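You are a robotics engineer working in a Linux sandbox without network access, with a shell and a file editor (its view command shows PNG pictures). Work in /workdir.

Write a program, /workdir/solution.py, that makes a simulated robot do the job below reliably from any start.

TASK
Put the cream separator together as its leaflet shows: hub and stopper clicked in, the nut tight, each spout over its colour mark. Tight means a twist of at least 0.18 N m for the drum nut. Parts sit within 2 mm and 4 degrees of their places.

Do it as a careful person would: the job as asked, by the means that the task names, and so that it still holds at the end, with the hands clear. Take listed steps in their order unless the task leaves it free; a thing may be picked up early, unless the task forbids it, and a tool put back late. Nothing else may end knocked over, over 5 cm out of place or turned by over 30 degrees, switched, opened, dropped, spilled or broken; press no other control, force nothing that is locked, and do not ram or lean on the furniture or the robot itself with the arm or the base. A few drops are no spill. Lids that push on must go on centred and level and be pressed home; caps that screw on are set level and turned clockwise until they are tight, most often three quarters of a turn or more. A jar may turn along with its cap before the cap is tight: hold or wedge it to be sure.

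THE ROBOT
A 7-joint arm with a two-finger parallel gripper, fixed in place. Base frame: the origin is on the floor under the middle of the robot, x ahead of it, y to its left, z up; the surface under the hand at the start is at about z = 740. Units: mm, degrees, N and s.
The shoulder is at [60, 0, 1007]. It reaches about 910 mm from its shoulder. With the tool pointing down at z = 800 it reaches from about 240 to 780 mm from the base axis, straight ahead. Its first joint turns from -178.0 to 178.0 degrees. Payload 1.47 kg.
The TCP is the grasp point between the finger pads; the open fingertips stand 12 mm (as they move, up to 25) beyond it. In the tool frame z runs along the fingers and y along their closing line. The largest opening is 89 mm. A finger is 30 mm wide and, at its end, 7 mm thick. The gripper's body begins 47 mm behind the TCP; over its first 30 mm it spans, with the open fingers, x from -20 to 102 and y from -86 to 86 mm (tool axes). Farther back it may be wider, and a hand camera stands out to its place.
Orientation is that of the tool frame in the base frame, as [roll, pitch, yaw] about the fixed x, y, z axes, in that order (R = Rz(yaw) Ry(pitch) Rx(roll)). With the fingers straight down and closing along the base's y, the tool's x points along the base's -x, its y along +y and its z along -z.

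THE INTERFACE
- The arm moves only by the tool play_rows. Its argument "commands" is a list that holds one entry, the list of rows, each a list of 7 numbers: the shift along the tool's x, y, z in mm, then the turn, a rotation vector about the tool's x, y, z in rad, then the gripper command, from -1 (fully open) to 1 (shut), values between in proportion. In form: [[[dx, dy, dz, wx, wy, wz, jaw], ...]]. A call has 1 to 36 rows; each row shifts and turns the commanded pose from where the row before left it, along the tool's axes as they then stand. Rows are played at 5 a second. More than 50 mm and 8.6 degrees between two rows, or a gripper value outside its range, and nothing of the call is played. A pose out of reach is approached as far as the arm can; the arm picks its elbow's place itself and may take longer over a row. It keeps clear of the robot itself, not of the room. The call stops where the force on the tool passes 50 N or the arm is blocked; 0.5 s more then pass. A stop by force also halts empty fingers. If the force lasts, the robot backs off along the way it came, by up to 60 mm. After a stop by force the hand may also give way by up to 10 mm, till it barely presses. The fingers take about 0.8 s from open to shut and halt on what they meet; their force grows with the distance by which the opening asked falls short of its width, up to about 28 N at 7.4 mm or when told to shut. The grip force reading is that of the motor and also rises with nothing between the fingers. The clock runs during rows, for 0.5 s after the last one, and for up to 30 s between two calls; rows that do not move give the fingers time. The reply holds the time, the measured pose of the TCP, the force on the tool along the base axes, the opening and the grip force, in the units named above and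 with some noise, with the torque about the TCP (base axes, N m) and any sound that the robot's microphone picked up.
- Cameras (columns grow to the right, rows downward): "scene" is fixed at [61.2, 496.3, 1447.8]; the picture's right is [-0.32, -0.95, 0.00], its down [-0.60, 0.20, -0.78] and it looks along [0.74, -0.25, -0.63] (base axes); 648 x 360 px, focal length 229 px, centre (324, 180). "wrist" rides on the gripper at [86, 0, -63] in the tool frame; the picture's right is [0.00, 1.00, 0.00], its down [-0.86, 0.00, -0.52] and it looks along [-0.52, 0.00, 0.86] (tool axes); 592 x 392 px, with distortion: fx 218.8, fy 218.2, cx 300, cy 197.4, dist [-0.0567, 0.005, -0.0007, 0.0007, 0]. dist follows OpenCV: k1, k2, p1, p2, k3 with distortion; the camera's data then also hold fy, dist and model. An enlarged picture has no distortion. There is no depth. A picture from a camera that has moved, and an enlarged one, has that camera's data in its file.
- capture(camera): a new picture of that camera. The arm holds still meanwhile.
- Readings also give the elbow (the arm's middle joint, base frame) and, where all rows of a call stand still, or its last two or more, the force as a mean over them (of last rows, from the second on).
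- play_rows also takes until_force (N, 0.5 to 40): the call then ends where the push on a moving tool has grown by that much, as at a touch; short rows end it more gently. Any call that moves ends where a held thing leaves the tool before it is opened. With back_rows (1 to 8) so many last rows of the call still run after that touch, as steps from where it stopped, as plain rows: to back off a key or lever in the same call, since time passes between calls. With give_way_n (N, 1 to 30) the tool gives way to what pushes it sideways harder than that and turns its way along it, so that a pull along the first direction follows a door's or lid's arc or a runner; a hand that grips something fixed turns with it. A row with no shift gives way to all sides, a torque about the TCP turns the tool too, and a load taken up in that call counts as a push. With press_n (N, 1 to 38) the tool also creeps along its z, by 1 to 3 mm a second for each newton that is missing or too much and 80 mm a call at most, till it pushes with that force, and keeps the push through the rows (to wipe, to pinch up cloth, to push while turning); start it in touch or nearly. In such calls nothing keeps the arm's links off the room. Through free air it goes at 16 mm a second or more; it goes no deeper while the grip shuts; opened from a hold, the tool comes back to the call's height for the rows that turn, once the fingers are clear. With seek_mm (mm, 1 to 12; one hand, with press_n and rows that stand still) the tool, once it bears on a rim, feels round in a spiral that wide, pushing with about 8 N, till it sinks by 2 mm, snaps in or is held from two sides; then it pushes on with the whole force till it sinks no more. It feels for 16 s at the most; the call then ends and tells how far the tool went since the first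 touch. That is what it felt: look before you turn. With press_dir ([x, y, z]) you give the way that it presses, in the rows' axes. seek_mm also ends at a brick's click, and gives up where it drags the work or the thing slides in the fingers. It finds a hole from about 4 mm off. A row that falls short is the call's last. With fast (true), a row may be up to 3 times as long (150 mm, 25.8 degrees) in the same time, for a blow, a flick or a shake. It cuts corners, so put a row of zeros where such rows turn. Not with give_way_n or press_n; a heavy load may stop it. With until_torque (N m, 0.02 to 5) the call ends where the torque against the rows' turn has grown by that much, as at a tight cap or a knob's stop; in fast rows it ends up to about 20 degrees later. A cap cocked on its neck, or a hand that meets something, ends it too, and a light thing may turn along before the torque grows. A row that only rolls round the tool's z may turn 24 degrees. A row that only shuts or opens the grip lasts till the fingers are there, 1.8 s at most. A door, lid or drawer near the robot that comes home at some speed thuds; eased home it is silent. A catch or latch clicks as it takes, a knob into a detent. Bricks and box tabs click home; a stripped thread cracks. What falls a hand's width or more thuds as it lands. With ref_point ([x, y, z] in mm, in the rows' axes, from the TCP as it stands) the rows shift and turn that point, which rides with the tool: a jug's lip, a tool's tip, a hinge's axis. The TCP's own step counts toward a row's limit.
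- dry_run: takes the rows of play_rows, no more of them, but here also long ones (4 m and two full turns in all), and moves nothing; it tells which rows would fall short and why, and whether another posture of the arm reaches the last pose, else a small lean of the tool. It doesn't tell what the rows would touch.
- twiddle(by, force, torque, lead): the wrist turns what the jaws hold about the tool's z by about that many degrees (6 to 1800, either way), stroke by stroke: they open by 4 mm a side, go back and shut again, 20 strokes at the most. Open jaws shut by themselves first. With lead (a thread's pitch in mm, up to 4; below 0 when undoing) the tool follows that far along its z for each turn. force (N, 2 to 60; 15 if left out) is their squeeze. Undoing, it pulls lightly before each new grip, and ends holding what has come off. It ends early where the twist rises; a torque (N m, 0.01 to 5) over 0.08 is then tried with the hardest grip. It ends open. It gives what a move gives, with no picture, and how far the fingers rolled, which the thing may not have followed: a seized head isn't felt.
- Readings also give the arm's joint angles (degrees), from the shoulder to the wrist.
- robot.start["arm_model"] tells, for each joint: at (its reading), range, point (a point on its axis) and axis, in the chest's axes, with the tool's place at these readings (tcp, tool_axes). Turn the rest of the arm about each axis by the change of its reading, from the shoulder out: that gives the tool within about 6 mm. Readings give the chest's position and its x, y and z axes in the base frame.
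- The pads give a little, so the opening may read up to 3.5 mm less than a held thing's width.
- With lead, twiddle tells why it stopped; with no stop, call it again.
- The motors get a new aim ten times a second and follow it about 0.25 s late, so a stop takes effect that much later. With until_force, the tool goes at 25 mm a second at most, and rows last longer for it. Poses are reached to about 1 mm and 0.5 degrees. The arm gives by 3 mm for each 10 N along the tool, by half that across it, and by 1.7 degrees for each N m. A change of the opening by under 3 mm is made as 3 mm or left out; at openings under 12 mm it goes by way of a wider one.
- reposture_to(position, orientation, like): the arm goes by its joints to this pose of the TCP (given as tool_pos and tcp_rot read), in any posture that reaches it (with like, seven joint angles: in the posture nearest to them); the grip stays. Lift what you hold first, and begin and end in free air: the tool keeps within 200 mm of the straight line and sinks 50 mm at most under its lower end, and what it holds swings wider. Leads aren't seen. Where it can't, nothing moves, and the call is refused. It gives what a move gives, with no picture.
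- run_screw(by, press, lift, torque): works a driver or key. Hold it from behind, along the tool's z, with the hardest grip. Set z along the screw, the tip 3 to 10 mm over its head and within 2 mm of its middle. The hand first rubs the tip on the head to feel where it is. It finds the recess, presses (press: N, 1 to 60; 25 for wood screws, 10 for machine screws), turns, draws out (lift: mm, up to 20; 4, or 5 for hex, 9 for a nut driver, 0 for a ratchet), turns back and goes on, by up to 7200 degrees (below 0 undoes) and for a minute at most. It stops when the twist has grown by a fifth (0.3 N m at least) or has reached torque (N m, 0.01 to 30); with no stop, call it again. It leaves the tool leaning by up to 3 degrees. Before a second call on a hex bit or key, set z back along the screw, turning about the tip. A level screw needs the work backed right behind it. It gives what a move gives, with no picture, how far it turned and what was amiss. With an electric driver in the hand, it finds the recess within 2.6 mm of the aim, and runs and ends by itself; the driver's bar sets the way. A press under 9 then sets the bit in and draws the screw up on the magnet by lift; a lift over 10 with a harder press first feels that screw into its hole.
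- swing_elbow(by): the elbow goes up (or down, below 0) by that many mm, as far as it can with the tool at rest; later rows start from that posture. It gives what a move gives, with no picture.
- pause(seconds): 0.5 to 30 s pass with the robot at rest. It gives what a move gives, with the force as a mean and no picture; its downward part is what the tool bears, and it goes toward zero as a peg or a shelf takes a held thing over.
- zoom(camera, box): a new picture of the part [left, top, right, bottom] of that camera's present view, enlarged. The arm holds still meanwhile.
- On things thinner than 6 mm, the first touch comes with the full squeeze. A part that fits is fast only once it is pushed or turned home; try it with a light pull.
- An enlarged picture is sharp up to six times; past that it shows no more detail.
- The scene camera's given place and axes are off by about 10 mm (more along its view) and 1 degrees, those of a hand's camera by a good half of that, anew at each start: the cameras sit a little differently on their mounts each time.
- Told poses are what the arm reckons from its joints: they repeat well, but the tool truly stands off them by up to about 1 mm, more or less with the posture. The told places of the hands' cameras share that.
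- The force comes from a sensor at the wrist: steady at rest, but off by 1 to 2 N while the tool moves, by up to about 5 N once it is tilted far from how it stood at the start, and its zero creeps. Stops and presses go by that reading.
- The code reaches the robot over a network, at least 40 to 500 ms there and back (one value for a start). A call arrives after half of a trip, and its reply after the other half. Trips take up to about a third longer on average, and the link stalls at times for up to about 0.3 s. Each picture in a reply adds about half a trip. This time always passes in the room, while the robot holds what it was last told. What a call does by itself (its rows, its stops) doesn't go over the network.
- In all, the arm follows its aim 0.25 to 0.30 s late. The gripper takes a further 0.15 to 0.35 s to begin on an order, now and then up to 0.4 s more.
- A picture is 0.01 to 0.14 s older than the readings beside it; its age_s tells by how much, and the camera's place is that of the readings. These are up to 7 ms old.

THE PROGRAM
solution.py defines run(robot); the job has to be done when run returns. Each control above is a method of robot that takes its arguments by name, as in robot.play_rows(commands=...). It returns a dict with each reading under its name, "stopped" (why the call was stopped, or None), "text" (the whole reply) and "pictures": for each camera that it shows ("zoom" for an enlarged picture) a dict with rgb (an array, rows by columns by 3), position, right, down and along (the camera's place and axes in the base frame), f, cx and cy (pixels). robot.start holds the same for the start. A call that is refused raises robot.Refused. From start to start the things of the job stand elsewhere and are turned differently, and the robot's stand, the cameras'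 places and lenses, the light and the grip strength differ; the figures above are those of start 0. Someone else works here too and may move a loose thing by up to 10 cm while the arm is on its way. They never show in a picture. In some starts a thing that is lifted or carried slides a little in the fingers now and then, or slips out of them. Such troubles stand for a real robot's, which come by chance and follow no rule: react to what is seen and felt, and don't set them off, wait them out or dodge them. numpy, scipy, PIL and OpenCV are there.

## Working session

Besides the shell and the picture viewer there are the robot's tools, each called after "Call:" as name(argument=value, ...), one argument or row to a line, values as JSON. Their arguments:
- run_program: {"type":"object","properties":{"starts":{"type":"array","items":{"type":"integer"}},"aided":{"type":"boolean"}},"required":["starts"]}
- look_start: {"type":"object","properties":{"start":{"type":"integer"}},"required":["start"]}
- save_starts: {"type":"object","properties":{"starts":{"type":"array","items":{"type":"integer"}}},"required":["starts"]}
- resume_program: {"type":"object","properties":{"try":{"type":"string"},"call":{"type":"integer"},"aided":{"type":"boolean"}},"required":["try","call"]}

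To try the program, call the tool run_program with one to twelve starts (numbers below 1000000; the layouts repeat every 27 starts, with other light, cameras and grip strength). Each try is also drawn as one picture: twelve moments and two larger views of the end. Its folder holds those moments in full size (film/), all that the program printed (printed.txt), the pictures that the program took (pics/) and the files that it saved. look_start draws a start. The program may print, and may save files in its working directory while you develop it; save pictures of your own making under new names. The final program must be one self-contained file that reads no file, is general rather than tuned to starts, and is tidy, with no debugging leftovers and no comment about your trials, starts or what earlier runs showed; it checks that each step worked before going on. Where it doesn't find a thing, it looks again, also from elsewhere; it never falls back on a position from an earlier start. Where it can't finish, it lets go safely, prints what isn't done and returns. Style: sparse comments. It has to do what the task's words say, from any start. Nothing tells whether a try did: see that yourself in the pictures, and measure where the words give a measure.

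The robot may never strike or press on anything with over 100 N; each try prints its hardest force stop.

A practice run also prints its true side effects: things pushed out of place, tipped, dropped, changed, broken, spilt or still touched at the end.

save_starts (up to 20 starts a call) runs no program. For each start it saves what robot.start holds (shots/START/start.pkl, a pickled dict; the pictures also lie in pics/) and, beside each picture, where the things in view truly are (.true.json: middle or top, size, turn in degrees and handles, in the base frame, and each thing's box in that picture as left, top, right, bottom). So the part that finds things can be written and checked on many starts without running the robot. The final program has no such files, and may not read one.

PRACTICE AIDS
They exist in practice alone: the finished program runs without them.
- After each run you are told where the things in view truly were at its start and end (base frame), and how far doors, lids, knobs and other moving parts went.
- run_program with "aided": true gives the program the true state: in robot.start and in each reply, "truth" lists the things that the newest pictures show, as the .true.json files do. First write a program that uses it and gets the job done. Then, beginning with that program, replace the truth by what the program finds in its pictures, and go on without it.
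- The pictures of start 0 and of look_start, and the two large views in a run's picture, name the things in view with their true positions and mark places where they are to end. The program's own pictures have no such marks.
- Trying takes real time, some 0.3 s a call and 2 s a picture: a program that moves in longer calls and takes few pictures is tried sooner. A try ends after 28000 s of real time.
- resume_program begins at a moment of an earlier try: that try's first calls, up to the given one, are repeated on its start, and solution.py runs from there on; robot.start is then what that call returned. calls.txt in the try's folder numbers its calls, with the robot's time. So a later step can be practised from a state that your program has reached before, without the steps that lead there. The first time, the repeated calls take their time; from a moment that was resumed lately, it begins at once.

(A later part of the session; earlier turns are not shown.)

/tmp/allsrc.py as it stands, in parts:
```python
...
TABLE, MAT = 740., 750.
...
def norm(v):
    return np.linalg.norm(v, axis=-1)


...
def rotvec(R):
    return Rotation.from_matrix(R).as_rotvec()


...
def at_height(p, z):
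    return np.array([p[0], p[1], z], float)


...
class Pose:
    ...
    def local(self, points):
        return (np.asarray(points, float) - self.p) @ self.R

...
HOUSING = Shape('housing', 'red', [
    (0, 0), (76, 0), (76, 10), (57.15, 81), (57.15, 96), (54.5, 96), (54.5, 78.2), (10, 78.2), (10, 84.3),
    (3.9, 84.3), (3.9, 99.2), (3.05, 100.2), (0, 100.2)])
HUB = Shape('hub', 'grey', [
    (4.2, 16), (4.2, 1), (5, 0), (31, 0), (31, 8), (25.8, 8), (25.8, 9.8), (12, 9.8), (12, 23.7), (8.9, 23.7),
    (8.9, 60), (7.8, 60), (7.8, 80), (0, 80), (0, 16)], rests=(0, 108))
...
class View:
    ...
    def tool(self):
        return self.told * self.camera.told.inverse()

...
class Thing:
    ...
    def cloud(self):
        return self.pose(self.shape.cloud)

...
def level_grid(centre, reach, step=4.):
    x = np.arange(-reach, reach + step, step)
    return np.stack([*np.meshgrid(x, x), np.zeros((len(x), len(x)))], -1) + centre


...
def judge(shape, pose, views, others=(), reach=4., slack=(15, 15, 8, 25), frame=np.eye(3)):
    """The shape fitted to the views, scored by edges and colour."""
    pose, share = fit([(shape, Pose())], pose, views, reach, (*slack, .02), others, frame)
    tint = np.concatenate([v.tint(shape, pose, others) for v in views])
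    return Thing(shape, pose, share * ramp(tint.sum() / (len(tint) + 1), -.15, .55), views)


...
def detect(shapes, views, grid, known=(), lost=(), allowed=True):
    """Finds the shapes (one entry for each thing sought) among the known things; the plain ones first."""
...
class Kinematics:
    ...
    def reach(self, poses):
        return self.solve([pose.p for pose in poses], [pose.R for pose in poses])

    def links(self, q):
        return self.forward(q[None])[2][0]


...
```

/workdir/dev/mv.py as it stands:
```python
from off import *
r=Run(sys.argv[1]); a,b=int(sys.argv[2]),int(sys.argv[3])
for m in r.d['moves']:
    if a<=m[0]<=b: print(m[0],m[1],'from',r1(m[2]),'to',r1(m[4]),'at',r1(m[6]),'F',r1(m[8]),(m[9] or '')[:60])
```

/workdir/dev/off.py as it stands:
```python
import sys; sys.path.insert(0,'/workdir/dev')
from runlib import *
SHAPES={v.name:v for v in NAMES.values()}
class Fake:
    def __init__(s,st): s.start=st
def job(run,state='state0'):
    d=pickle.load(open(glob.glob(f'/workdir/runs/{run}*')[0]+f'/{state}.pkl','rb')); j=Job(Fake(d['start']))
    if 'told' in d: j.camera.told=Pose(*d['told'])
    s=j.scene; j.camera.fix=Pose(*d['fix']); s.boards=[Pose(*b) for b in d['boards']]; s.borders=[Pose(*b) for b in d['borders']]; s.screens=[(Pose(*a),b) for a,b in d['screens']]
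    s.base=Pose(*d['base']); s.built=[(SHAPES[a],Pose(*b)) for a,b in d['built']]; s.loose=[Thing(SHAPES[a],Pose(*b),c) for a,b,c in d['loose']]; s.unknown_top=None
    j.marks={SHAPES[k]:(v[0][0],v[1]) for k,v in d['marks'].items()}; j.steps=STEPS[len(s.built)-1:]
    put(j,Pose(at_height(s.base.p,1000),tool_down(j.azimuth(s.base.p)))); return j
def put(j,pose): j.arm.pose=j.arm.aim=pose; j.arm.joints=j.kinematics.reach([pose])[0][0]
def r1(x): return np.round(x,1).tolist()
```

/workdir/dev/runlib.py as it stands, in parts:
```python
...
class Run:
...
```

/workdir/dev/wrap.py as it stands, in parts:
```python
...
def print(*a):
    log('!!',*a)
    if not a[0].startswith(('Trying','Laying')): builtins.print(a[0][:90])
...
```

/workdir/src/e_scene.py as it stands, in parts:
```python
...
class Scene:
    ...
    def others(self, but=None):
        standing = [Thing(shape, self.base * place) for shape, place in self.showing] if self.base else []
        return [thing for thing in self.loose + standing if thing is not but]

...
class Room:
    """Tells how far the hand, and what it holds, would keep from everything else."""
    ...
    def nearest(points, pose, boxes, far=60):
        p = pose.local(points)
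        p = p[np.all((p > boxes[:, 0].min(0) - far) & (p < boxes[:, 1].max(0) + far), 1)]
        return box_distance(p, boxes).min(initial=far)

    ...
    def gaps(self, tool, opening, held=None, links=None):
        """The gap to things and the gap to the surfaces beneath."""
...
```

Call:
run_program(
  starts=[17,26,49,37,50,43,32,34],
  aided=true,
)

```text
start 17: the program ran to its end; ended at 1894 s after 662 calls; force stops 0; side effects: none; picture: runs/064_start17/film.png
truly, at the start (base frame, mm): separator housing middle [484.0, 377.0, 790.0], turned -45.0 degrees; rubber gasket middle [237.0, 467.0, 760.0], turned -48.0 degrees; cone disc middle [202.0, 411.0, 755.0], turned 166.0 degrees; cone disc middle [254.0, 598.0, 767.0], turned -48.0 degrees; cone disc middle [311.0, 534.0, 767.0], turned -48.0 degrees; cone disc middle [403.0, 500.0, 759.0], turned -98.0 degrees; cone disc middle [158.0, 655.0, 759.0], turned -38.0 degrees; long necked disc middle [180.0, 532.0, 770.0], turned -48.0 degrees; drum hood middle [407.0, 623.0, 777.0], turned -26.0 degrees; skim milk spout middle [561.0, 171.0, 771.0], turned 91.0 degrees; cream spout middle [649.0, 34.0, 771.0], turned 33.0 degrees; float chamber middle [321.0, 734.0, 766.0], turned -85.0 degrees; hollow float middle [787.0, 134.0, 758.0], turned -32.0 degrees; milk bowl middle [696.0, 241.0, 783.0], turned -47.0 degrees; drum hub middle [531.0, 559.0, 764.0], turned -4.0 degrees; drum nut middle [293.0, 404.0, 756.0], turned -48.0 degrees
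truly, at the end (base frame, mm): separator housing middle [484.0, 377.0, 790.0], turned -45.0 degrees; skim milk spout middle [456.0, 378.0, 851.0], turned -90.0 degrees; cream spout middle [483.0, 350.0, 887.0], turned 0.0 degrees; float chamber middle [484.0, 377.0, 918.0], turned -107.0 degrees; milk bowl middle [484.0, 376.0, 961.0], turned -29.0 degrees; milk stopper middle [484.0, 376.0, 973.0], turned 65.0 degrees; drum board middle [290.0, 573.0, 758.0], turned -48.0 degrees
The cream separator is put together.

start 26: the program ran to its end; ended at 1898 s after 694 calls; force stops 0; side effects: none; picture: runs/064_start26/film.png
truly, at the start (base frame, mm): separator housing middle [371.0, 322.0, 790.0], turned -45.0 degrees; rubber gasket middle [113.0, 400.0, 760.0], turned -45.0 degrees; cone disc middle [64.0, 593.0, 767.0], turned -45.0 degrees; cone disc middle [124.0, 532.0, 767.0], turned -45.0 degrees; cone disc middle [226.0, 497.0, 759.0], turned 74.0 degrees; cone disc middle [245.0, 409.0, 767.0], turned -45.0 degrees; cone disc middle [36.0, 520.0, 759.0], turned -32.0 degrees; long necked disc middle [60.0, 422.0, 762.0], turned 85.0 degrees; drum hood middle [318.0, 599.0, 774.0], turned -44.0 degrees; skim milk spout middle [453.0, 130.0, 771.0], turned 91.0 degrees; cream spout middle [592.0, -98.0, 766.0], turned 69.0 degrees; float chamber middle [171.0, 717.0, 763.0], turned 29.0 degrees; hollow float middle [718.0, 114.0, 758.0], turned -47.0 degrees; milk bowl middle [662.0, 262.0, 782.0], turned -156.0 degrees; drum hub middle [449.0, 514.0, 759.0], turned 27.0 degrees; drum nut middle [207.0, 337.0, 756.0], turned -109.0 degrees
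truly, at the end (base frame, mm): separator housing middle [371.0, 322.0, 790.0], turned -45.0 degrees; skim milk spout middle [344.0, 321.0, 851.0], turned -90.0 degrees; cream spout middle [371.0, 295.0, 887.0], turned 0.0 degrees; float chamber middle [371.0, 322.0, 918.0], turned -53.0 degrees; milk bowl middle [371.0, 322.0, 961.0], turned -136.0 degrees; milk stopper middle [371.0, 322.0, 973.0], turned 127.0 degrees
The cream separator is put together.

start 49: the program ran to its end; ended at 1645 s after 614 calls; force stops 0; side effects: none; picture: runs/064_start49/film.png
truly, at the start (base frame, mm): separator housing middle [426.0, 28.0, 790.0], turned -177.0 degrees; rubber gasket middle [335.0, 247.0, 760.0], turned -90.0 degrees; cone disc middle [435.0, 419.0, 767.0], turned -90.0 degrees; cone disc middle [435.0, 333.0, 767.0], turned -90.0 degrees; cone disc middle [360.0, 197.0, 759.0], turned -96.0 degrees; cone disc middle [435.0, 161.0, 767.0], turned -90.0 degrees; cone disc middle [275.0, 454.0, 754.0], turned 67.0 degrees; long necked disc middle [290.0, 193.0, 762.0], turned 177.0 degrees; drum hood middle [545.0, 260.0, 777.0], turned -90.0 degrees; skim milk spout middle [390.0, -173.0, 771.0], turned 44.0 degrees; cream spout middle [351.0, -331.0, 771.0], turned -14.0 degrees; float chamber middle [548.0, 408.0, 766.0], turned 160.0 degrees; hollow float middle [614.0, -437.0, 755.0], turned 152.0 degrees; milk bowl middle [533.0, -224.0, 783.0], turned -94.0 degrees; drum hub middle [612.0, 154.0, 764.0], turned 4.0 degrees; drum nut middle [310.0, 130.0, 756.0], turned 100.0 degrees
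truly, at the end (base frame, mm): separator housing middle [426.0, 28.0, 790.0], turned -177.0 degrees; skim milk spout middle [445.0, 48.0, 851.0], turned 138.0 degrees; cream spout middle [406.0, 45.0, 887.0], turned -131.0 degrees; float chamber middle [427.0, 28.0, 918.0], turned 141.0 degrees; milk bowl middle [427.0, 29.0, 961.0], turned -75.0 degrees; milk stopper middle [427.0, 29.0, 973.0], turned -111.0 degrees
The cream separator is put together.

start 37: the program ran to its end; ended at 1593 s after 630 calls; force stops 0; side effects: none; picture: runs/064_start37/film.png
truly, at the start (base frame, mm): separator housing middle [490.0, 15.0, 790.0], turned -90.0 degrees; rubber gasket middle [425.0, 274.0, 760.0], turned -96.0 degrees; cone disc middle [515.0, 483.0, 757.0], turned -14.0 degrees; cone disc middle [483.0, 264.0, 759.0], turned 27.0 degrees; cone disc middle [580.0, 252.0, 759.0], turned 170.0 degrees; cone disc middle [516.0, 178.0, 767.0], turned -96.0 degrees; cone disc middle [401.0, 478.0, 756.0], turned -75.0 degrees; long necked disc middle [434.0, 360.0, 770.0], turned -96.0 degrees; drum hood middle [669.0, 258.0, 777.0], turned 104.0 degrees; skim milk spout middle [402.0, -219.0, 771.0], turned 54.0 degrees; cream spout middle [391.0, -382.0, 771.0], turned -4.0 degrees; float chamber middle [659.0, 441.0, 766.0], turned 85.0 degrees; hollow float middle [670.0, -381.0, 754.0], turned 86.0 degrees; milk bowl middle [552.0, -245.0, 783.0], turned -84.0 degrees; drum hub middle [626.0, 171.0, 790.0], turned -96.0 degrees; drum nut middle [398.0, 161.0, 756.0], turned -117.0 degrees
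truly, at the end (base frame, mm): separator housing middle [490.0, 15.0, 790.0], turned -90.0 degrees; skim milk spout middle [471.0, 34.0, 851.0], turned -135.0 degrees; cream spout middle [472.0, -5.0, 887.0], turned -44.0 degrees; float chamber middle [491.0, 14.0, 918.0], turned 25.0 degrees; milk bowl middle [491.0, 14.0, 961.0], turned -65.0 degrees; milk stopper middle [491.0, 14.0, 973.0], turned -88.0 degrees
The cream separator is put together.

start 50: the program ran to its end; ended at 1998 s after 766 calls; force stops 1, the hardest at 50 N; side effects: none; picture: runs/064_start50/film.png
truly, at the start (base frame, mm): separator housing middle [407.0, 428.0, 790.0], turned -45.0 degrees; rubber gasket middle [166.0, 543.0, 760.0], turned -41.0 degrees; cone disc middle [43.0, 730.0, 757.0], turned -86.0 degrees; cone disc middle [229.0, 680.0, 759.0], turned -24.0 degrees; cone disc middle [-19.0, 662.0, 755.0], turned 19.0 degrees; cone disc middle [260.0, 535.0, 759.0], turned 30.0 degrees; cone disc middle [177.0, 471.0, 759.0], turned -63.0 degrees; long necked disc middle [171.0, 621.0, 762.0], turned 171.0 degrees; drum hood middle [331.0, 754.0, 777.0], turned -13.0 degrees; skim milk spout middle [477.0, 229.0, 771.0], turned 93.0 degrees; cream spout middle [571.0, 96.0, 771.0], turned 35.0 degrees; float chamber middle [205.0, 813.0, 766.0], turned 47.0 degrees; hollow float middle [761.0, 137.0, 753.0], turned -134.0 degrees; milk bowl middle [609.0, 304.0, 783.0], turned -45.0 degrees; drum hub middle [396.0, 671.0, 765.0], turned 78.0 degrees; drum nut middle [241.0, 434.0, 753.0], turned -90.0 degrees
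truly, at the end (base frame, mm): separator housing middle [407.0, 428.0, 790.0], turned -45.0 degrees; skim milk spout middle [379.0, 428.0, 851.0], turned -90.0 degrees; cream spout middle [408.0, 401.0, 887.0], turned 1.0 degrees; float chamber middle [407.0, 428.0, 918.0], turned -12.0 degrees; milk bowl middle [406.0, 428.0, 961.0], turned -25.0 degrees; milk stopper middle [406.0, 428.0, 973.0], turned -159.0 degrees
The cream separator is put together.

start 43: the program ran to its end; ended at 1515 s after 653 calls; force stops 0; side effects: none; picture: runs/064_start43/film.png
truly, at the start (base frame, mm): separator housing middle [440.0, -35.0, 790.0], turned -90.0 degrees; rubber gasket middle [327.0, 206.0, 760.0], turned -85.0 degrees; cone disc middle [372.0, 424.0, 758.0], turned 100.0 degrees; cone disc middle [468.0, 311.0, 759.0], turned 116.0 degrees; cone disc middle [356.0, 303.0, 759.0], turned -126.0 degrees; cone disc middle [469.0, 111.0, 759.0], turned 157.0 degrees; cone disc middle [455.0, 390.0, 759.0], turned -165.0 degrees; long necked disc middle [277.0, 238.0, 762.0], turned -88.0 degrees; drum hood middle [558.0, 207.0, 777.0], turned -124.0 degrees; skim milk spout middle [379.0, -227.0, 771.0], turned 46.0 degrees; cream spout middle [345.0, -386.0, 771.0], turned -12.0 degrees; float chamber middle [590.0, 358.0, 765.0], turned -73.0 degrees; hollow float middle [612.0, -469.0, 756.0], turned 100.0 degrees; milk bowl middle [602.0, -245.0, 783.0], turned -15.0 degrees; drum hub middle [569.0, 119.0, 765.0], turned -174.0 degrees; drum nut middle [304.0, 78.0, 755.0], turned -23.0 degrees
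truly, at the end (base frame, mm): separator housing middle [440.0, -35.0, 790.0], turned -90.0 degrees; skim milk spout middle [420.0, -15.0, 851.0], turned -135.0 degrees; cream spout middle [421.0, -55.0, 887.0], turned -44.0 degrees; float chamber middle [440.0, -36.0, 918.0], turned -133.0 degrees; milk bowl middle [440.0, -35.0, 961.0], turned 4.0 degrees; milk stopper middle [440.0, -35.0, 973.0], turned -119.0 degrees
The cream separator is put together.

start 32: the program ran to its end; ended at 1594 s after 650 calls; force stops 0; side effects: none; picture: runs/064_start32/film.png
truly, at the start (base frame, mm): separator housing middle [295.0, 392.0, 790.0], turned -41.0 degrees; rubber gasket middle [73.0, 493.0, 760.0], turned -42.0 degrees; cone disc middle [10.0, 682.0, 767.0], turned -41.0 degrees; cone disc middle [32.0, 595.0, 759.0], turned -158.0 degrees; cone disc middle [125.0, 519.0, 763.0], turned 141.0 degrees; cone disc middle [203.0, 511.0, 767.0], turned -41.0 degrees; cone disc middle [235.0, 596.0, 759.0], turned -107.0 degrees; long necked disc middle [24.0, 461.0, 760.0], turned -167.0 degrees; drum hood middle [200.0, 728.0, 777.0], turned 59.0 degrees; skim milk spout middle [399.0, 190.0, 771.0], turned 90.0 degrees; cream spout middle [528.0, 1.0, 771.0], turned 30.0 degrees; float chamber middle [93.0, 807.0, 763.0], turned -12.0 degrees; hollow float middle [599.0, 193.0, 758.0], turned 167.0 degrees; milk bowl middle [581.0, 356.0, 781.0], turned 45.0 degrees; drum hub middle [314.0, 629.0, 765.0], turned -128.0 degrees; drum nut middle [107.0, 437.0, 756.0], turned -121.0 degrees
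truly, at the end (base frame, mm): separator housing middle [306.0, 335.0, 790.0], turned -36.0 degrees; skim milk spout middle [279.0, 331.0, 851.0], turned -81.0 degrees; cream spout middle [310.0, 308.0, 887.0], turned 8.0 degrees; float chamber middle [307.0, 335.0, 918.0], turned -154.0 degrees; milk bowl middle [306.0, 334.0, 961.0], turned 65.0 degrees; milk stopper middle [306.0, 334.0, 973.0], turned -54.0 degrees; spout board middle [509.0, 180.0, 752.0], turned -48.0 degrees
The cream separator is put together.

start 34: the program ran to its end; ended at 217 s after 80 calls; force stops 0; side effects: none; picture: runs/064_start34/film.png
truly, at the start (base frame, mm): separator housing middle [313.0, 419.0, 790.0], turned -44.0 degrees; rubber gasket middle [93.0, 532.0, 760.0], turned -48.0 degrees; cone disc middle [-38.0, 692.0, 759.0], turned 78.0 degrees; cone disc middle [108.0, 662.0, 767.0], turned -48.0 degrees; cone disc middle [166.0, 599.0, 767.0], turned -48.0 degrees; cone disc middle [224.0, 535.0, 767.0], turned -48.0 degrees; cone disc middle [58.0, 487.0, 758.0], turned -5.0 degrees; long necked disc middle [34.0, 595.0, 770.0], turned -48.0 degrees; drum hood middle [239.0, 682.0, 777.0], turned -48.0 degrees; skim milk spout middle [392.0, 235.0, 771.0], turned -44.0 degrees; cream spout middle [539.0, 80.0, 771.0], turned -134.0 degrees; float chamber middle [190.0, 792.0, 766.0], turned 123.0 degrees; hollow float middle [715.0, 282.0, 756.0], turned -124.0 degrees; milk bowl middle [603.0, 399.0, 782.0], turned -54.0 degrees; drum hub middle [308.0, 645.0, 770.0], turned 168.0 degrees; drum nut middle [138.0, 394.0, 751.0], turned 55.0 degrees
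truly, at the end (base frame, mm): separator housing middle [253.0, 380.0, 790.0], turned -42.0 degrees; rubber gasket middle [93.0, 532.0, 760.0], turned -48.0 degrees; cone disc middle [-38.0, 692.0, 759.0], turned 78.0 degrees; cone disc middle [108.0, 662.0, 767.0], turned -48.0 degrees; cone disc middle [166.0, 599.0, 767.0], turned -48.0 degrees; cone disc middle [224.0, 535.0, 767.0], turned -48.0 degrees; cone disc middle [58.0, 487.0, 758.0], turned -5.0 degrees; long necked disc middle [34.0, 595.0, 770.0], turned -48.0 degrees; drum hood middle [239.0, 682.0, 777.0], turned -48.0 degrees; skim milk spout middle [392.0, 235.0, 771.0], turned -44.0 degrees; cream spout middle [539.0, 80.0, 771.0], turned -134.0 degrees; float chamber middle [190.0, 792.0, 766.0], turned 123.0 degrees; hollow float middle [715.0, 282.0, 756.0], turned -124.0 degrees; milk bowl middle [603.0, 399.0, 782.0], turned -54.0 degrees; drum hub middle [308.0, 645.0, 770.0], turned 168.0 degrees; drum nut middle [138.0, 394.0, 751.0], turned 55.0 degrees
Stopped: the housing could not be measured. Not done: hub, gasket, cone disc, cone disc, c
```

```bash
cd /workdir; dev/lg 064_start34 | cut -c1-200; N=22 W=150 dev/sm 064_start{17,26,49,37,50,43,32} | grep -v "tower False"
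```

```text
[78] !! Stopped: the housing could not be measured. Not done: hub,gasket,cone disc,cone disc,cone disc,cone disc,cone disc,long necked disc,
[80] end,real 195 s
## 064_start17 mounted 16
[158] pinched [1.2,0.7,-0.0]
[547] plan stopper None
[561] laid [563.3,113.7,829.6] tool tilt 8
[660] !! The cream separator is put together.
[662] end,real 2314 s
## 064_start26 mounted 16
[376] . play_rows 376 stopped in row 9: the held thing left the tool; the commanded pose is [] [428.9,74.3,842.6] F [0.0,0.0,-0.2] w 0.0
[378] !! Trying again: the skim milk spout slipped out of the fingers.
[385] search ['skim milk spout'] [('skim milk spout',[418.2,121.0,771.0],'0.81','err [-0.9,0.6,-0.0] tilt 0.0/0 yaw -0.5')]
[438] inspect False 0.70 [0.2,0.2,-0.0] err [-0.5,0.6,-1.2] tilt 0.0/0 yaw 0.7 views 2
[438] !! Trying again: the cream spout does not sit right.
[558] plan stopper None
[572] laid [587.3,19.3,832.3] tool tilt 30
[692] !! The cream separator is put together.
[694] end,real 2307 s
## 064_start49 mounted 16
[99] . play_rows 99 stopped in row 9: the arm was blocked (forearm on something outside); [] [485.2,-7.7,860.8] F [-0.1,-0.2,0.5] w 26.0
[501] confirm FAILED 0.07 err [17.9,43.9,-1.8] tilt 23.4/0
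[501] !! Trying again: the milk bowl is not where it was.
[508] search ['milk bowl'] [('milk bowl',[517.1,-266.3,782.5],'0.77','err [0.1,0.7,-0.5] tilt 0.4/0')]
[612] !! The cream separator is put together.
[614] end,real 2021 s
## 064_start37 mounted 16
[471] !! Trying again: the fingers did not get round the float.
[478] search ['float'] [('float',[744.9,-427.8,748.0],'0.75','err [0.9,-0.8,-0.0] tilt 0.0/0')]
[540] plan stopper None
[556] laid [481.6,-303.5,833.0] tool tilt 0
[628] !! The cream separator is put together.
[630] end,real 2025 s
## 064_start50 mounted 16
[93] . play_rows 93 stopped in row 9: the held thing left the tool; the commanded pose is [] [383.9,676.4,823.5] F [-0.2,0.2,0.0] w 0.0
[95] !! Trying again: the hub slipped out of the fingers.
[102] search ['hub'] [('hub',[394.1,754.9,759.3],'0.46','err [1.1,-1.1,0.3] tilt 107.9/108')]
[117] laid [388.3,586.3,820.6] tool tilt 24
[169] . play_rows 169 stopped in row 1: the force on the tool passed its limit at 50 N (the ['heard: snap'] [408.0,430.4,928.2] F [-0.3,0.0,1.2] w 0.0
[211] pinched [-0.5,2.6,0.0]
[312] confirm FAILED 0.02 err [-274.7,125.3,-3.5] tilt 21.4/0
[312] !! Trying again: the cone disc is not where it was.
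[319] again False cone disc [166.9,550.5,759.7] 0.43 ->0.07 err [-93.1,15.5,0.7] tilt 134.3/0
[321] again False cone disc [158.6,519.2,772.5] 0.28 ->0.06 err [-101.4,-15.8,13.5] tilt 137.4/0
[323] again False cone disc [172.6,529.9,769.4] 0.39 ->0.06 err [-87.4,-5.1,10.4] tilt 137.3/0
[323] search ['cone disc'] []
[329] again False cone disc [169.0,554.3,761.6] 0.51 ->0.08 err [-91.0,19.3,2.6] tilt 138.7/0
[331] again False cone disc [-33.6,839.2,746.1] 0.48 ->0.10 err [-293.6,304.2,-12.9] tilt 121.4/0
[331] search ['cone disc'] []
[335] search_tower cone disc []
[764] !! The cream separator is put together.
## 064_start43 mounted 16
[577] lowered False [[0.4,0.7,9.2],[0.6,1.7,9.3],[-0.1,-2.0,11.5],[1.7,-0.1,10.2],[-0.9,-0.5,10.2]] F [-1.4,-0.1,0.5] w 22.0
[651] !! The cream separator is put together.
[653] end,real 1933 s
## 064_start32 mounted 16
[182] pinched [-1.6,1.8,0.0]
[337] . play_rows 337 stopped in row 8: the held thing left the tool; the commanded pose is [] [275.0,622.4,875.3] F [0.3,-0.9,0.2] w 9.7
[339] !! Trying again: the hood slipped out of the fingers.
[346] search ['hood'] [('hood',[256.6,666.2,775.7],'0.72','err [0.6,0.2,-1.3] tilt 0.2/0')]
[648] !! The cream separator is put together.
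[650] end,real 1909 s
```

View /workdir/runs/064_start34/film.png

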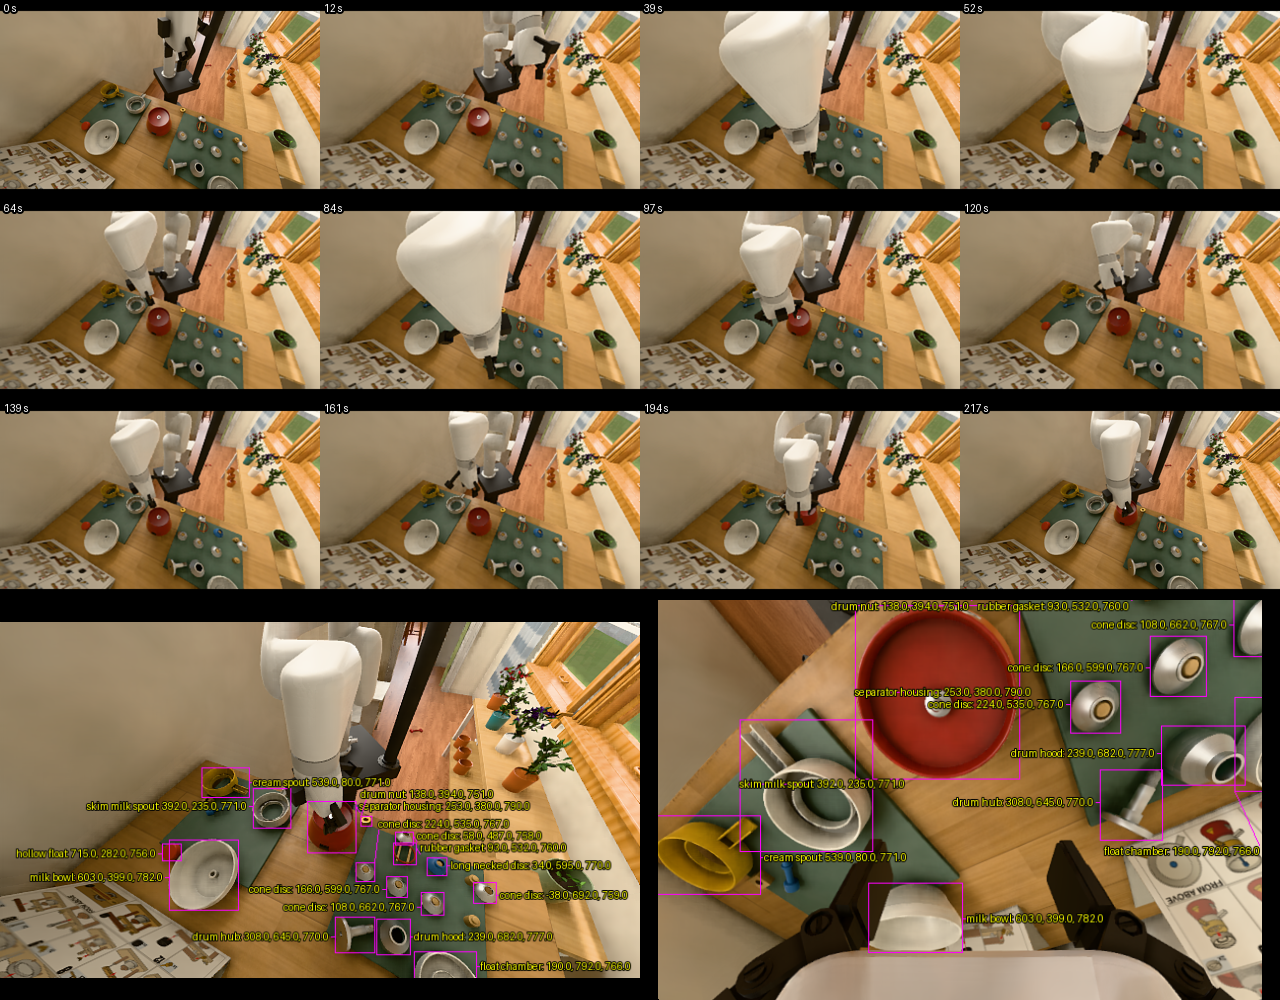

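```bash
cd /workdir && cat > /tmp/t.py <<'E'
from off import *
r=Run('064_start34'); ks=sorted(r.pics); print(ks); r.cam.fix=Pose()
print('final fix',r.d['fix'][0],np.degrees(rotvec(r.d['fix'][1])))
spot=np.array([313,419,740.]); S=[]
for k in ks[5:]:
    v=r[k]; t=[t for t in r.pics[k][2] or [] if t['name']=='separator housing']
    out=[]
    for shape,pose in detect([HOUSING],[v],level_grid(at_height(spot,TABLE+4),130)):
        th=judge(shape,Pose(pose(shape.middle)-shape.middle),[v],slack=(20,20,20,1)); out=[r1(th.pose.p),'%.2f'%th.score]; spot=th.pose.p; S.append((k,v,v.pose.local(th.pose((0,0,90)))))
    print(k,t and t[0]['centre'],out,'tool',r1(v.tool.p))
pickle.dump([(k,s) for k,v,s in S],open('/tmp/S.pkl','wb'))
E
./py /tmp/t.py
```

```text
[2, 4, 6, 8, 10, 12, 14, 16, 18, 20, 22, 24, 26, 28, 30, 32, 34, 36, 38, 40, 42, 44, 46, 48, 50, 52, 54, 56, 58, 60, 62, 64, 66, 69, 72, 75, 78]
final fix [ -4.35342185   1.98090461 -15.29881411] [-0.06027062  0.25138893 -0.28803326]
12 [313.0, 419.0, 790.0] [] tool [410.4, 443.2, 932.7]
14 [313.0, 419.0, 790.0] [] tool [331.3, 298.8, 942.1]
16 [313.0, 419.0, 790.0] [[303.7, 417.7, 727.0], '0.57'] tool [342.0, 569.9, 985.1]
18 [313.0, 419.0, 790.0] [] tool [322.6, 348.2, 933.2]
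20 [313.0, 419.0, 790.0] [] tool [413.9, 540.3, 972.3]
22 [313.0, 419.0, 790.0] [[321.4, 416.7, 724.6], '0.32'] tool [375.8, 388.2, 935.6]
24 [313.0, 419.0, 790.0] [] tool [339.8, 347.6, 935.8]
26 [313.0, 419.0, 790.0] [] tool [339.8, 347.8, 934.9]
28 [313.0, 419.0, 790.0] [[322.7, 412.9, 731.6], '0.13'] tool [381.1, 386.3, 935.5]
30 [313.0, 419.0, 790.0] [] tool [419.8, 546.6, 972.3]
32 [313.0, 419.0, 790.0] [[317.0, 419.1, 725.0], '0.61'] tool [324.1, 355.3, 932.9]
34 [313.0, 419.0, 790.0] [] tool [343.7, 577.2, 984.9]
36 [313.0, 419.0, 790.0] [] tool [314.3, 305.4, 941.9]
38 [313.0, 419.0, 790.0] [] tool [393.7, 449.6, 931.8]
40 [313.0, 419.0, 790.0] [] tool [393.8, 449.6, 931.8]
42 [313.0, 419.0, 790.0] [] tool [314.1, 304.8, 941.9]
44 [313.0, 419.0, 790.0] [[304.5, 415.1, 727.5], '0.45'] tool [282.9, 576.9, 984.6]
46 [313.0, 419.0, 790.0] [] tool [306.0, 354.9, 932.0]
48 [313.0, 419.0, 790.0] [[322.6, 417.9, 727.2], '0.51'] tool [409.2, 549.2, 971.6]
50 [313.0, 419.0, 790.0] [] tool [375.6, 388.5, 935.2]
52 [313.0, 419.0, 790.0] [] tool [339.8, 347.0, 935.3]
54 [313.0, 419.0, 790.0] [] tool [333.5, 351.9, 918.0]
56 [313.0, 419.0, 790.0] [] tool [375.4, 391.2, 923.6]
58 [313.0, 419.0, 790.0] [] tool [413.3, 548.5, 958.4]
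60 [313.0, 419.0, 790.0] [[314.1, 424.9, 736.1], '0.21'] tool [321.6, 356.8, 915.4]
62 [313.0, 419.0, 790.0] [[305.5, 412.9, 734.0], '0.19'] tool [283.9, 573.5, 974.1]
64 [313.0, 419.0, 790.0] [] tool [319.0, 301.3, 926.5]
66 [313.0, 419.0, 790.0] [] tool [399.8, 457.2, 917.8]
69 [253.0, 380.0, 790.0] [] tool [313.5, 417.2, 869.5]
72 [253.0, 380.0, 790.0] [[253.5, 375.6, 730.2], '0.41'] tool [314.6, 417.3, 868.6]
75 [253.0, 380.0, 790.0] [[255.8, 386.7, 737.9], '0.35'] tool [314.7, 418.8, 869.0]
78 [253.0, 380.0, 790.0] [] tool [313.3, 418.6, 868.6]
```

```bash
cd /workdir && dev/lg 064_start49 74 112 | cut -c1-220; ./py dev/mv.py 064_start49 92 106 | cut -c1-220; dev/lg 064_start26 425 462 | cut -c1-200; dev/lg 064_start50 305 385 | cut -c1-150 | tail -32
```

```text
[74] tower True 0.30 [426.0,29.1,739.2] err [0.0,1.1,-0.7] tilt 0.0/0
[76] again True hood [544.9,261.0,777.0] 0.45 ->0.68 err [-0.1,1.0,-0.0] tilt 0.0/0
[78] again True cone disc [435.0,333.8,767.0] 0.44 ->0.42 err [0.0,0.8,0.0] tilt 0.0/0
[80] again True cone disc [359.9,197.6,759.0] 0.37 ->0.53 err [-0.1,0.6,-0.0] tilt 0.0/0
[80] survey; boards [([445.5,290.6],-90.1),([458.5,-258.2],-93.8)] screens [[36.3,255.1],[-22.7,267.6],[325.4,18.6]]
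[80] cream spout [357.4,-303.6,771.0] 0.85 err [-0.3,0.7,-0.0] tilt 0.0/0 yaw -0.5
[80] skim milk spout [370.7,-152.1,771.0] 0.84 err [-0.2,1.1,-0.0] tilt 0.0/0 yaw 1.0
[80] float chamber [547.9,408.5,765.3] 0.83 err [-0.1,0.5,-0.7] tilt 0.2/0
[80] milk bowl [533.4,-223.4,783.0] 0.65 err [0.4,0.6,0.0] tilt 0.0/0
[80] hub [612.5,154.7,763.8] 0.66 err [0.5,0.7,-0.2] tilt 115.2/116
[80] float [614.4,-436.1,755.4] 0.80 err [0.4,0.9,0.4] tilt 19.9/22
[80] long necked disc [290.1,193.6,762.0] 0.78 err [0.1,0.6,-0.0] tilt 0.0/0
[80] stopper [449.1,-455.4,749.9] 0.67 no truth
[80] cone disc [434.9,161.8,766.3] 0.66 err [-0.1,0.8,-0.7] tilt 0.2/0
[80] gasket [335.2,247.6,759.0] 0.58 err [0.2,0.6,-1.0] tilt 0.5/0
[80] cone disc [435.0,419.7,767.0] 0.61 err [-0.0,0.7,-0.0] tilt 0.0/0
[80] cone disc [274.5,454.8,753.9] 0.55 err [-0.5,0.8,-0.1] tilt 13.7/13
[80] nut [310.2,130.6,756.0] 0.61 err [0.2,0.6,-0.0] tilt 0.0/0
[80] hood [544.9,261.0,777.0] 0.45 err [-0.1,1.0,-0.0] tilt 0.0/0
[80] cone disc [435.0,333.8,767.0] 0.44 err [0.0,0.8,0.0] tilt 0.0/0
[80] cone disc [359.9,197.6,759.0] 0.37 err [-0.1,0.6,-0.0] tilt 0.0/0
[80] plan hub cost 17.6 w 18 lean 102 tool tilt 17 [615.7,161.2,781.4]
[84] confirm hub moved 0.4 0.63 err [0.3,0.8,0.0] tilt 115.3/116
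[88] gripped w 17.9 reach 9 short 0.3
[93] held 0.66 shift [-1.7,0.1,0.4] turn 1.6 err [0.0,1.0,-0.0] tilt 1.5/0
[93] tower True 0.50 [425.8,28.8,739.2] err [-0.2,0.8,-0.7] tilt 0.0/0
[95] held 0.69 shift [-0.0,0.0,-0.0] turn 0.2 err [0.1,0.9,0.0] tilt 0.5/1
[95] tower False 0.00 [425.8,28.8,739.2] err [-0.2,0.8,-0.7] tilt 0.0/0
[97] lowered True [[-0.3,0.3,2.2]] F [-0.2,0.4,2.6] w 17.7
[99] . play_rows 99 stopped in row 9: the arm was blocked (forearm on something outside); [] [485.2,-7.7,860.8] F [-0.1,-0.2,0.5] w 26.0
[100] tower True 0.70 [425.8,29.0,739.2] err [-0.2,1.0,-0.7] tilt 0.0/0
[100] inspect True 0.67 [-1.7,1.3,0.0] err [-2.0,2.3,-1.8] tilt 0.0/0 views 1
[107] touch 164.0 +2.2
92 feel from [442.7, 18.7, 985.0] to [442.2, 18.8, 913.8] at [442.8, 18.2, 914.1] F [0.3, -0.1, -1.0] 
94 feel from [442.8, 18.2, 914.1] to [442.5, 18.1, 890.9] at [442.4, 18.5, 890.3] F [-0.3, 0.0, -0.2] 
96 move from [442.4, 18.5, 890.3] to [442.4, 18.1, 890.7] at [442.5, 18.5, 890.8] F [-0.1, -0.2, -0.4] 
97 feel from [442.5, 18.5, 890.8] to [442.4, 18.1, 858.2] at [442.1, 18.4, 865.0] F [-0.2, 0.4, 2.6] stopped in row 17: the force on the tool changed by as much 
101 move from [484.9, -7.0, 860.7] to [484.9, -7.0, 890.7] at [485.2, -6.6, 891.1] F [0.0, -0.3, 0.7] 
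103 move from [485.2, -6.6, 890.9] to [425.8, 29.0, 962.4] at [425.2, 29.1, 962.7] F [-0.1, 0.2, 0.5] 
104 move from [425.2, 29.1, 962.7] to [425.8, 29.0, 947.4] at [426.0, 29.9, 947.2] F [0.3, 0.3, 0.4] 
106 feel from [425.9, 29.8, 947.3] to [425.8, 29.0, 932.4] at [425.4, 29.9, 931.9] F [0.3, 0.2, 0.7] 
[425] held 0.78 shift [1.1,0.1,2.3] turn 2.5 err [-1.1,1.2,-1.4] tilt 2.4/2 yaw -3.5
[425] tower True 0.72 [370.4,322.7,738.8] err [-0.6,0.7,-1.1] tilt 0.0/0
[427] held 0.79 shift [-0.0,-0.0,-0.1] turn 0.1 err [-0.9,1.4,-1.4] tilt 0.2/0 yaw -3.7
[427] tower True 0.72 [370.4,322.7,738.8] err [-0.6,0.7,-1.1] tilt 0.0/0
[429] lowered True [[0.0,0.5,0.0]] F [0.2,0.3,0.3] w 4.5
[432] tower True 0.72 [370.4,322.9,738.8] err [-0.6,0.9,-1.1] tilt 0.0/0
[435] tower True 0.57 [370.4,322.8,738.8] err [-0.6,0.8,-1.1] tilt 0.0/0
[438] tower True 0.70 [370.3,322.9,738.8] err [-0.7,0.9,-1.1] tilt 0.0/0
[438] inspect False 0.70 [0.2,0.2,-0.0] err [-0.5,0.6,-1.2] tilt 0.0/0 yaw 0.7 views 2
[438] !! Trying again: the cream spout does not sit right.
[438] mark 270.2 rel 45.2
[438] plan cream spout cost 2.7 w 4.6 lean 8 tool tilt 8 [382.2,377.1,913.2]
[441] confirm cream spout moved 0.3 0.78 err [-0.2,0.6,-1.3] tilt 0.1/0 yaw -0.8
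[445] gripped w 4.5 reach 14 short -0.3
[446] mark 270.2 rel 45.2
[448] held 0.76 shift [0.0,-0.1,-1.0] turn 1.1 err [-0.3,1.2,-1.2] tilt 0.9/1 yaw -0.8
[448] tower True 0.68 [370.6,322.9,738.8] err [-0.4,0.9,-1.1] tilt 0.0/0
[450] held 0.74 shift [0.0,0.0,-0.0] turn 0.0 err [-1.2,1.3,-0.7] tilt 0.3/0 yaw -0.8
[450] tower True 0.73 [370.4,323.0,738.8] err [-0.6,1.0,-1.1] tilt 0.0/0
[452] held 0.75 shift [-0.0,0.1,-0.0] turn 0.0 err [-0.8,0.8,-0.9] tilt 0.2/0 yaw -0.8
[452] tower True 0.74 [370.8,323.0,738.8] err [-0.2,1.0,-1.1] tilt 0.0/0
[454] lowered True [[0.3,-0.0,-0.3]] F [-0.1,0.3,0.3] w 4.5
[457] tower True 0.71 [370.5,323.3,738.8] err [-0.5,1.3,-1.1] tilt 0.0/0
[457] inspect True 0.78 [0.5,-0.1,0.0] err [-0.6,1.6,-1.2] tilt 0.0/0 yaw -0.3 views 1
[462] tower True 0.61 [370.8,322.7,738.8] err [-0.2,0.7,-1.1] tilt 0.0/0
[462] gauge [(-46,39),(43,39)] err [-0.0,1.0,-1.1] hood -0.4-0.6 skim mi +0.2-0.6 cream s +0.3-0.4
[462] == MOUNTED cream spout 126 call 462
[462] plan float chamber cost 1.6 w 4.6 lean 8 tool tilt 10 [169.0,665.9,791.4]
[308] touch 127.0 -0.0
[309] == MOUNTED cone disc 109 call 309
[309] plan cone disc cost 1.7 w 50 lean 8 tool tilt 15 [-19.2,662.6,767.5]
[312] confirm FAILED 0.02 err [-274.7,125.3,-3.5] tilt 21.4/0
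[312] !! Trying again: the cone disc is not where it was.
[319] again False cone disc [166.9,550.5,759.7] 0.43 ->0.07 err [-93.1,15.5,0.7] tilt 134.3/0
[321] again False cone disc [158.6,519.2,772.5] 0.28 ->0.06 err [-101.4,-15.8,13.5] tilt 137.4/0
[323] again False cone disc [172.6,529.9,769.4] 0.39 ->0.06 err [-87.4,-5.1,10.4] tilt 137.3/0
[323] search ['cone disc'] []
[329] again False cone disc [169.0,554.3,761.6] 0.51 ->0.08 err [-91.0,19.3,2.6] tilt 138.7/0
[331] again False cone disc [-33.6,839.2,746.1] 0.48 ->0.10 err [-293.6,304.2,-12.9] tilt 121.4/0
[331] search ['cone disc'] []
[335] tower True 0.50 [407.5,426.7,739.5] err [0.5,-1.3,-0.4] tilt 0.0/0
[335] search_tower cone disc []
[371] tower True 0.23 [407.2,427.5,739.5] err [0.2,-0.5,-0.4] tilt 0.0/0
[374] again True hood [412.0,573.0,767.0] 0.46 ->0.73 err [1.0,-1.0,-0.0] tilt 0.0/0
[376] again True cone disc [260.8,533.8,759.0] 0.40 ->0.67 err [0.8,-1.2,-0.0] tilt 0.0/0
[378] again True stopper [658.1,178.9,760.5] 0.36 ->0.80 no truth
[380] again True nut [242.1,432.9,753.8] 0.38 ->0.71 err [1.1,-1.1,0.8] tilt 30.0/28
[380] survey; boards [([207.8,653.4],-41.4),([586.9,223.3],-44.6)] screens [[-4.5,246.9],[-6.0,312.3],[344.4,-3.9]]
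[380] float chamber [206.5,812.2,766.0] 0.68 err [1.5,-0.8,-0.0] tilt 0.0/0
[380] milk bowl [609.3,302.6,783.0] 0.61 err [0.3,-1.4,-0.0] tilt 0.0/0
[380] skim milk spout [449.3,225.8,771.5] 0.66 err [-0.2,-1.8,0.5] tilt 0.4/0 yaw 0.5
[380] cream spout [555.2,117.1,771.0] 0.65 err [0.0,-1.4,0.0] tilt 0.0/0 yaw -0.5
[380] float [760.8,135.7,753.1] 0.61 err [-0.2,-1.3,0.1] tilt 12.1/14
[380] hood [412.0,573.0,767.0] 0.46 err [1.0,-1.0,-0.0] tilt 0.0/0
[380] long necked disc [172.4,620.0,762.0] 0.52 err [2.4,-1.0,-0.0] tilt 0.0/0
[380] cone disc [260.8,533.8,759.0] 0.40 err [0.8,-1.2,-0.0] tilt 0.0/0
[380] stopper [658.1,178.9,760.5] 0.36 no truth
[380] nut [242.1,432.9,753.8] 0.38 err [1.1,-1.1,0.8] tilt 30.0/28
[380] plan cone disc cost 4.2 w 50 lean 0 tool tilt 0 [260.8,533.8,772.6]
[384] confirm cone disc moved 0.1 0.80 err [0.9,-1.2,-0.0] tilt 0.0/0
```

```bash
cd /workdir; grep -h "camera \[" runs/0[456]*/log.txt | sed 's/.*camera //' | awk -F'[][]' '{print $2 " | " $4}' | sort -u -t, -k3 -g | cut -c1-50 | paste - - - ; dev/lg 064_start50 70 90 | grep -E "cone disc|again"; grep "plan cone" runs/064_start50/log.txt | cut -c1-110
```

```text
3.1, -3.6, -6.4 | 0.0, 0.2, -0.4	3.0, -3.6, -6.3 | 0.0, 0.3, -0.4	-0.2, 4.5, -6.2 | -0.2, 0.3, 0.5
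2.1, 0.2, -6.1 | 0.1, -0.4, 0.1	-0.1, 4.4, -6.0 | -0.2, 0.3, 0.5	-0.1, 4.4, -5.7 | -0.1, 0.3, 0.5
9.7, 4.6, -5.4 | 0.3, -0.6, 0.2	-0.5, -1.5, -5.2 | 0.1, 0.1, -0.1	0.6, 8.6, -3.8 | -0.3, -0.7, -0.5
0.4, -0.9, -3.5 | -0.2, 0.8, -0.2	7.8, -2.1, -3.4 | -0.0, -0.1, 0.3	7.9, -2.1, -3.3 | -0.0, -0.2, 0.3
0.2, -1.1, -3.2 | -0.2, 0.8, -0.2	-4.0, 2.2, -3.1 | -0.7, -0.0, 0.2	-0.3, -3.2, -2.9 | 0.2, 0.2, -0.1
1.9, -3.3, -2.8 | -0.3, -0.1, 0.0	1.9, -3.4, -2.7 | -0.3, -0.1, 0.0	-3.7, 1.0, -1.9 | -0.5, 0.2, -0.4
-0.1, 7.2, -1.3 | -0.1, 0.3, -0.2	-1.0, 3.8, 0.4 | 0.4, 0.3, 0.3	-0.9, 3.4, 0.8 | 0.4, 0.2, 0.3
2.7, -1.1, 1.2 | 0.9, -0.8, 0.1	0.8, 1.9, 2.0 | -0.4, 0.0, 0.1	2.1, -1.4, 3.1 | -0.3, -0.1, -0.1
2.2, -1.6, 3.3 | -0.3, -0.2, -0.1	-2.8, 1.1, 3.8 | 0.0, -0.1, 0.0	-2.6, 0.8, 4.0 | -0.0, -0.2, 0.0
2.2, -2.0, 4.1 | 0.1, 0.6, -0.2	0.8, -3.3, 4.2 | 0.0, 0.3, 0.4	4.0, -3.5, 4.6 | 0.6, 0.4, 0.5
2.4, -2.6, 5.1 | 0.1, 0.5, -0.2	-2.8, -3.0, 5.8 | 0.2, 0.8, 0.1	-6.9, 5.4, 8.4 | -0.1, -0.2, 0.4
-3.3, -0.8, 8.5 | -0.4, 0.1, 0.3	3.1, 6.1, 11.8 | 0.1, -0.5, 0.4	-0.5, -5.8, 20.7 | 0.5, 0.4, -0.3
-0.3, -5.8, 21.0 | 0.5, 0.4, -0.3		
[76] again True cone disc [45.3,729.4,757.0] 0.48 ->0.73 err [2.3,-0.6,-0.0] tilt 20.4/20
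[78] again True cone disc [-17.5,661.6,756.9] 0.44 ->0.66 err [1.5,-0.4,1.9] tilt 18.8/16
[80] again True cone disc [230.8,678.9,759.0] 0.42 ->0.69 err [1.8,-1.1,-0.0] tilt 0.0/0
[82] again True cone disc [-17.5,661.6,755.9] 0.41 ->0.56 err [1.5,-0.4,0.9] tilt 22.5/16
[84] again True hub [398.1,669.5,765.1] 0.49 ->0.77 err [2.1,-1.5,0.1] tilt 101.1/100
[84] cone disc [178.0,469.2,759.9] 0.51 err [1.0,-1.8,0.9] tilt 1.0/0
[84] cone disc [45.3,729.4,757.0] 0.48 err [2.3,-0.6,-0.0] tilt 20.4/20
[84] cone disc [-17.5,661.6,756.9] 0.44 err [1.5,-0.4,1.9] tilt 18.8/16
[84] cone disc [230.8,678.9,759.0] 0.42 err [1.8,-1.1,-0.0] tilt 0.0/0
[84] cone disc [-17.5,661.6,755.9] 0.41 err [1.5,-0.4,0.9] tilt 22.5/16
[ 504|214]   plan cone disc cost 3.6 w 50 lean 8 tool tilt 9 [175.9, 467.0, 773.3] q [77, 18, 0, 133, -11, 22,
[ 561|238]   plan cone disc cost 3.8 w 50 lean 0 tool tilt 0 [230.8, 678.9, 772.6] q [76, 61, 0, 55, 0, 64, 46
[ 617|263]   plan cone disc cost 10.7 w 50 lean 24 tool tilt 13 [41.2, 733.1, 771.7] q [94, 61, 0, 58, -12, 52
[ 675|286]   plan cone disc cost 7.1 w 50 lean 4 tool tilt 15 [-20.0, 662.8, 769.3] q [101, 63, 0, 51, -12, 75
[ 730|309]   plan cone disc cost 1.7 w 50 lean 8 tool tilt 15 [-19.2, 662.6, 767.5] q [101, 64, 0, 50, -11, 76
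[ 951|380]   plan cone disc cost 4.2 w 50 lean 0 tool tilt 0 [260.8, 533.8, 772.6] q [69, 34, 0, 104, 0, 42, -
```

```bash
cd /workdir && cat > /tmp/t.py <<'E'
from off import *
j=job('064_start49','state0'); r=Run('064_start49')
m=[m for m in r.d['moves'] if m[0]==101][0]; tool=Pose(m[2],m[3]); print('axis',r1(tool.axis*100),'x',r1(tool.R[:,0]*100))
q=j.kinematics.reach([tool])[0][0]; L=j.kinematics.links(q); print(np.degrees(q).round(),r1(L))
j.scene.loose=[t for t in j.scene.loose if t.shape is not HUB]
room=Room(j.scene); print('gaps',room.gaps(tool,26),room.gaps(tool,26,links=L))
fore=np.vstack([np.linspace(L[3],L[5],7),L[6]])
for s in room.screens[:3]: print('screen',room.nearest(fore,*s,300), r1(s[0].local(fore)[-3:]))
for t in j.scene.others(): print(t.shape.name,'%.0f'%norm(t.cloud[:,None]-fore).min(),end='; ')
E
./py /tmp/t.py; sed -n 95,102p runs/064_start49/calls.txt | cut -c1-260; ls runs/064_start49/film
```

```text
axis [-83.1, 53.3, 16.0] x [13.7, -8.4, 98.7]
[ -17.   93.    0.   20.   49.  160. -135.] [[60.1, -0.2, 1007.2], [60.1, -0.2, 1007.2], [339.5, -87.0, 990.5], [336.6, -86.1, 938.1], [666.5, -188.7, 874.7], [666.5, -188.7, 874.7], [608.0, -87.0, 837.1]]
gaps (np.float64(-7.18969372871775), np.float64(30.663164071028632)) (np.float64(-7.18969372871775), np.float64(30.663164071028632))
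screen 83.70124811664192 [[433.9, -87.6, 119.4], [443.2, -31.7, 133.9], [350.6, -81.1, 69.3]]
screen 110.77221301460246 [[-83.9, -164.8, 83.5], [-65.9, -110.8, 97.0], [-168.5, -146.3, 38.9]]
screen 300.0 [[-152.7, -413.9, 145.3], [-207.8, -397.3, 134.7], [-148.4, -498.5, 97.1]]
cream spout 192; skim milk spout 127; float chamber 445; milk bowl 71; float 256; long necked disc 317; stopper 337; cone disc 289; gasket 351; cone disc 516; cone disc 551; nut 267; hood 328; cone disc 437; cone disc 319; housing 122; 95 284.7 s zoom
96 286.5 s play_rows
97 290.8 s play_rows
98 292.7 s play_rows
99 295.6 s play_rows
100 296.1 s zoom
101 298.4 s play_rows
102 299.9 s play_rows
00_0s.png
01_41s.png
02_100s.png
03_150s.png
04_248s.png
05_343s.png
06_528s.png
07_729s.png
08_978s.png
09_1147s.png
10_1416s.png
11_1645s.png
```

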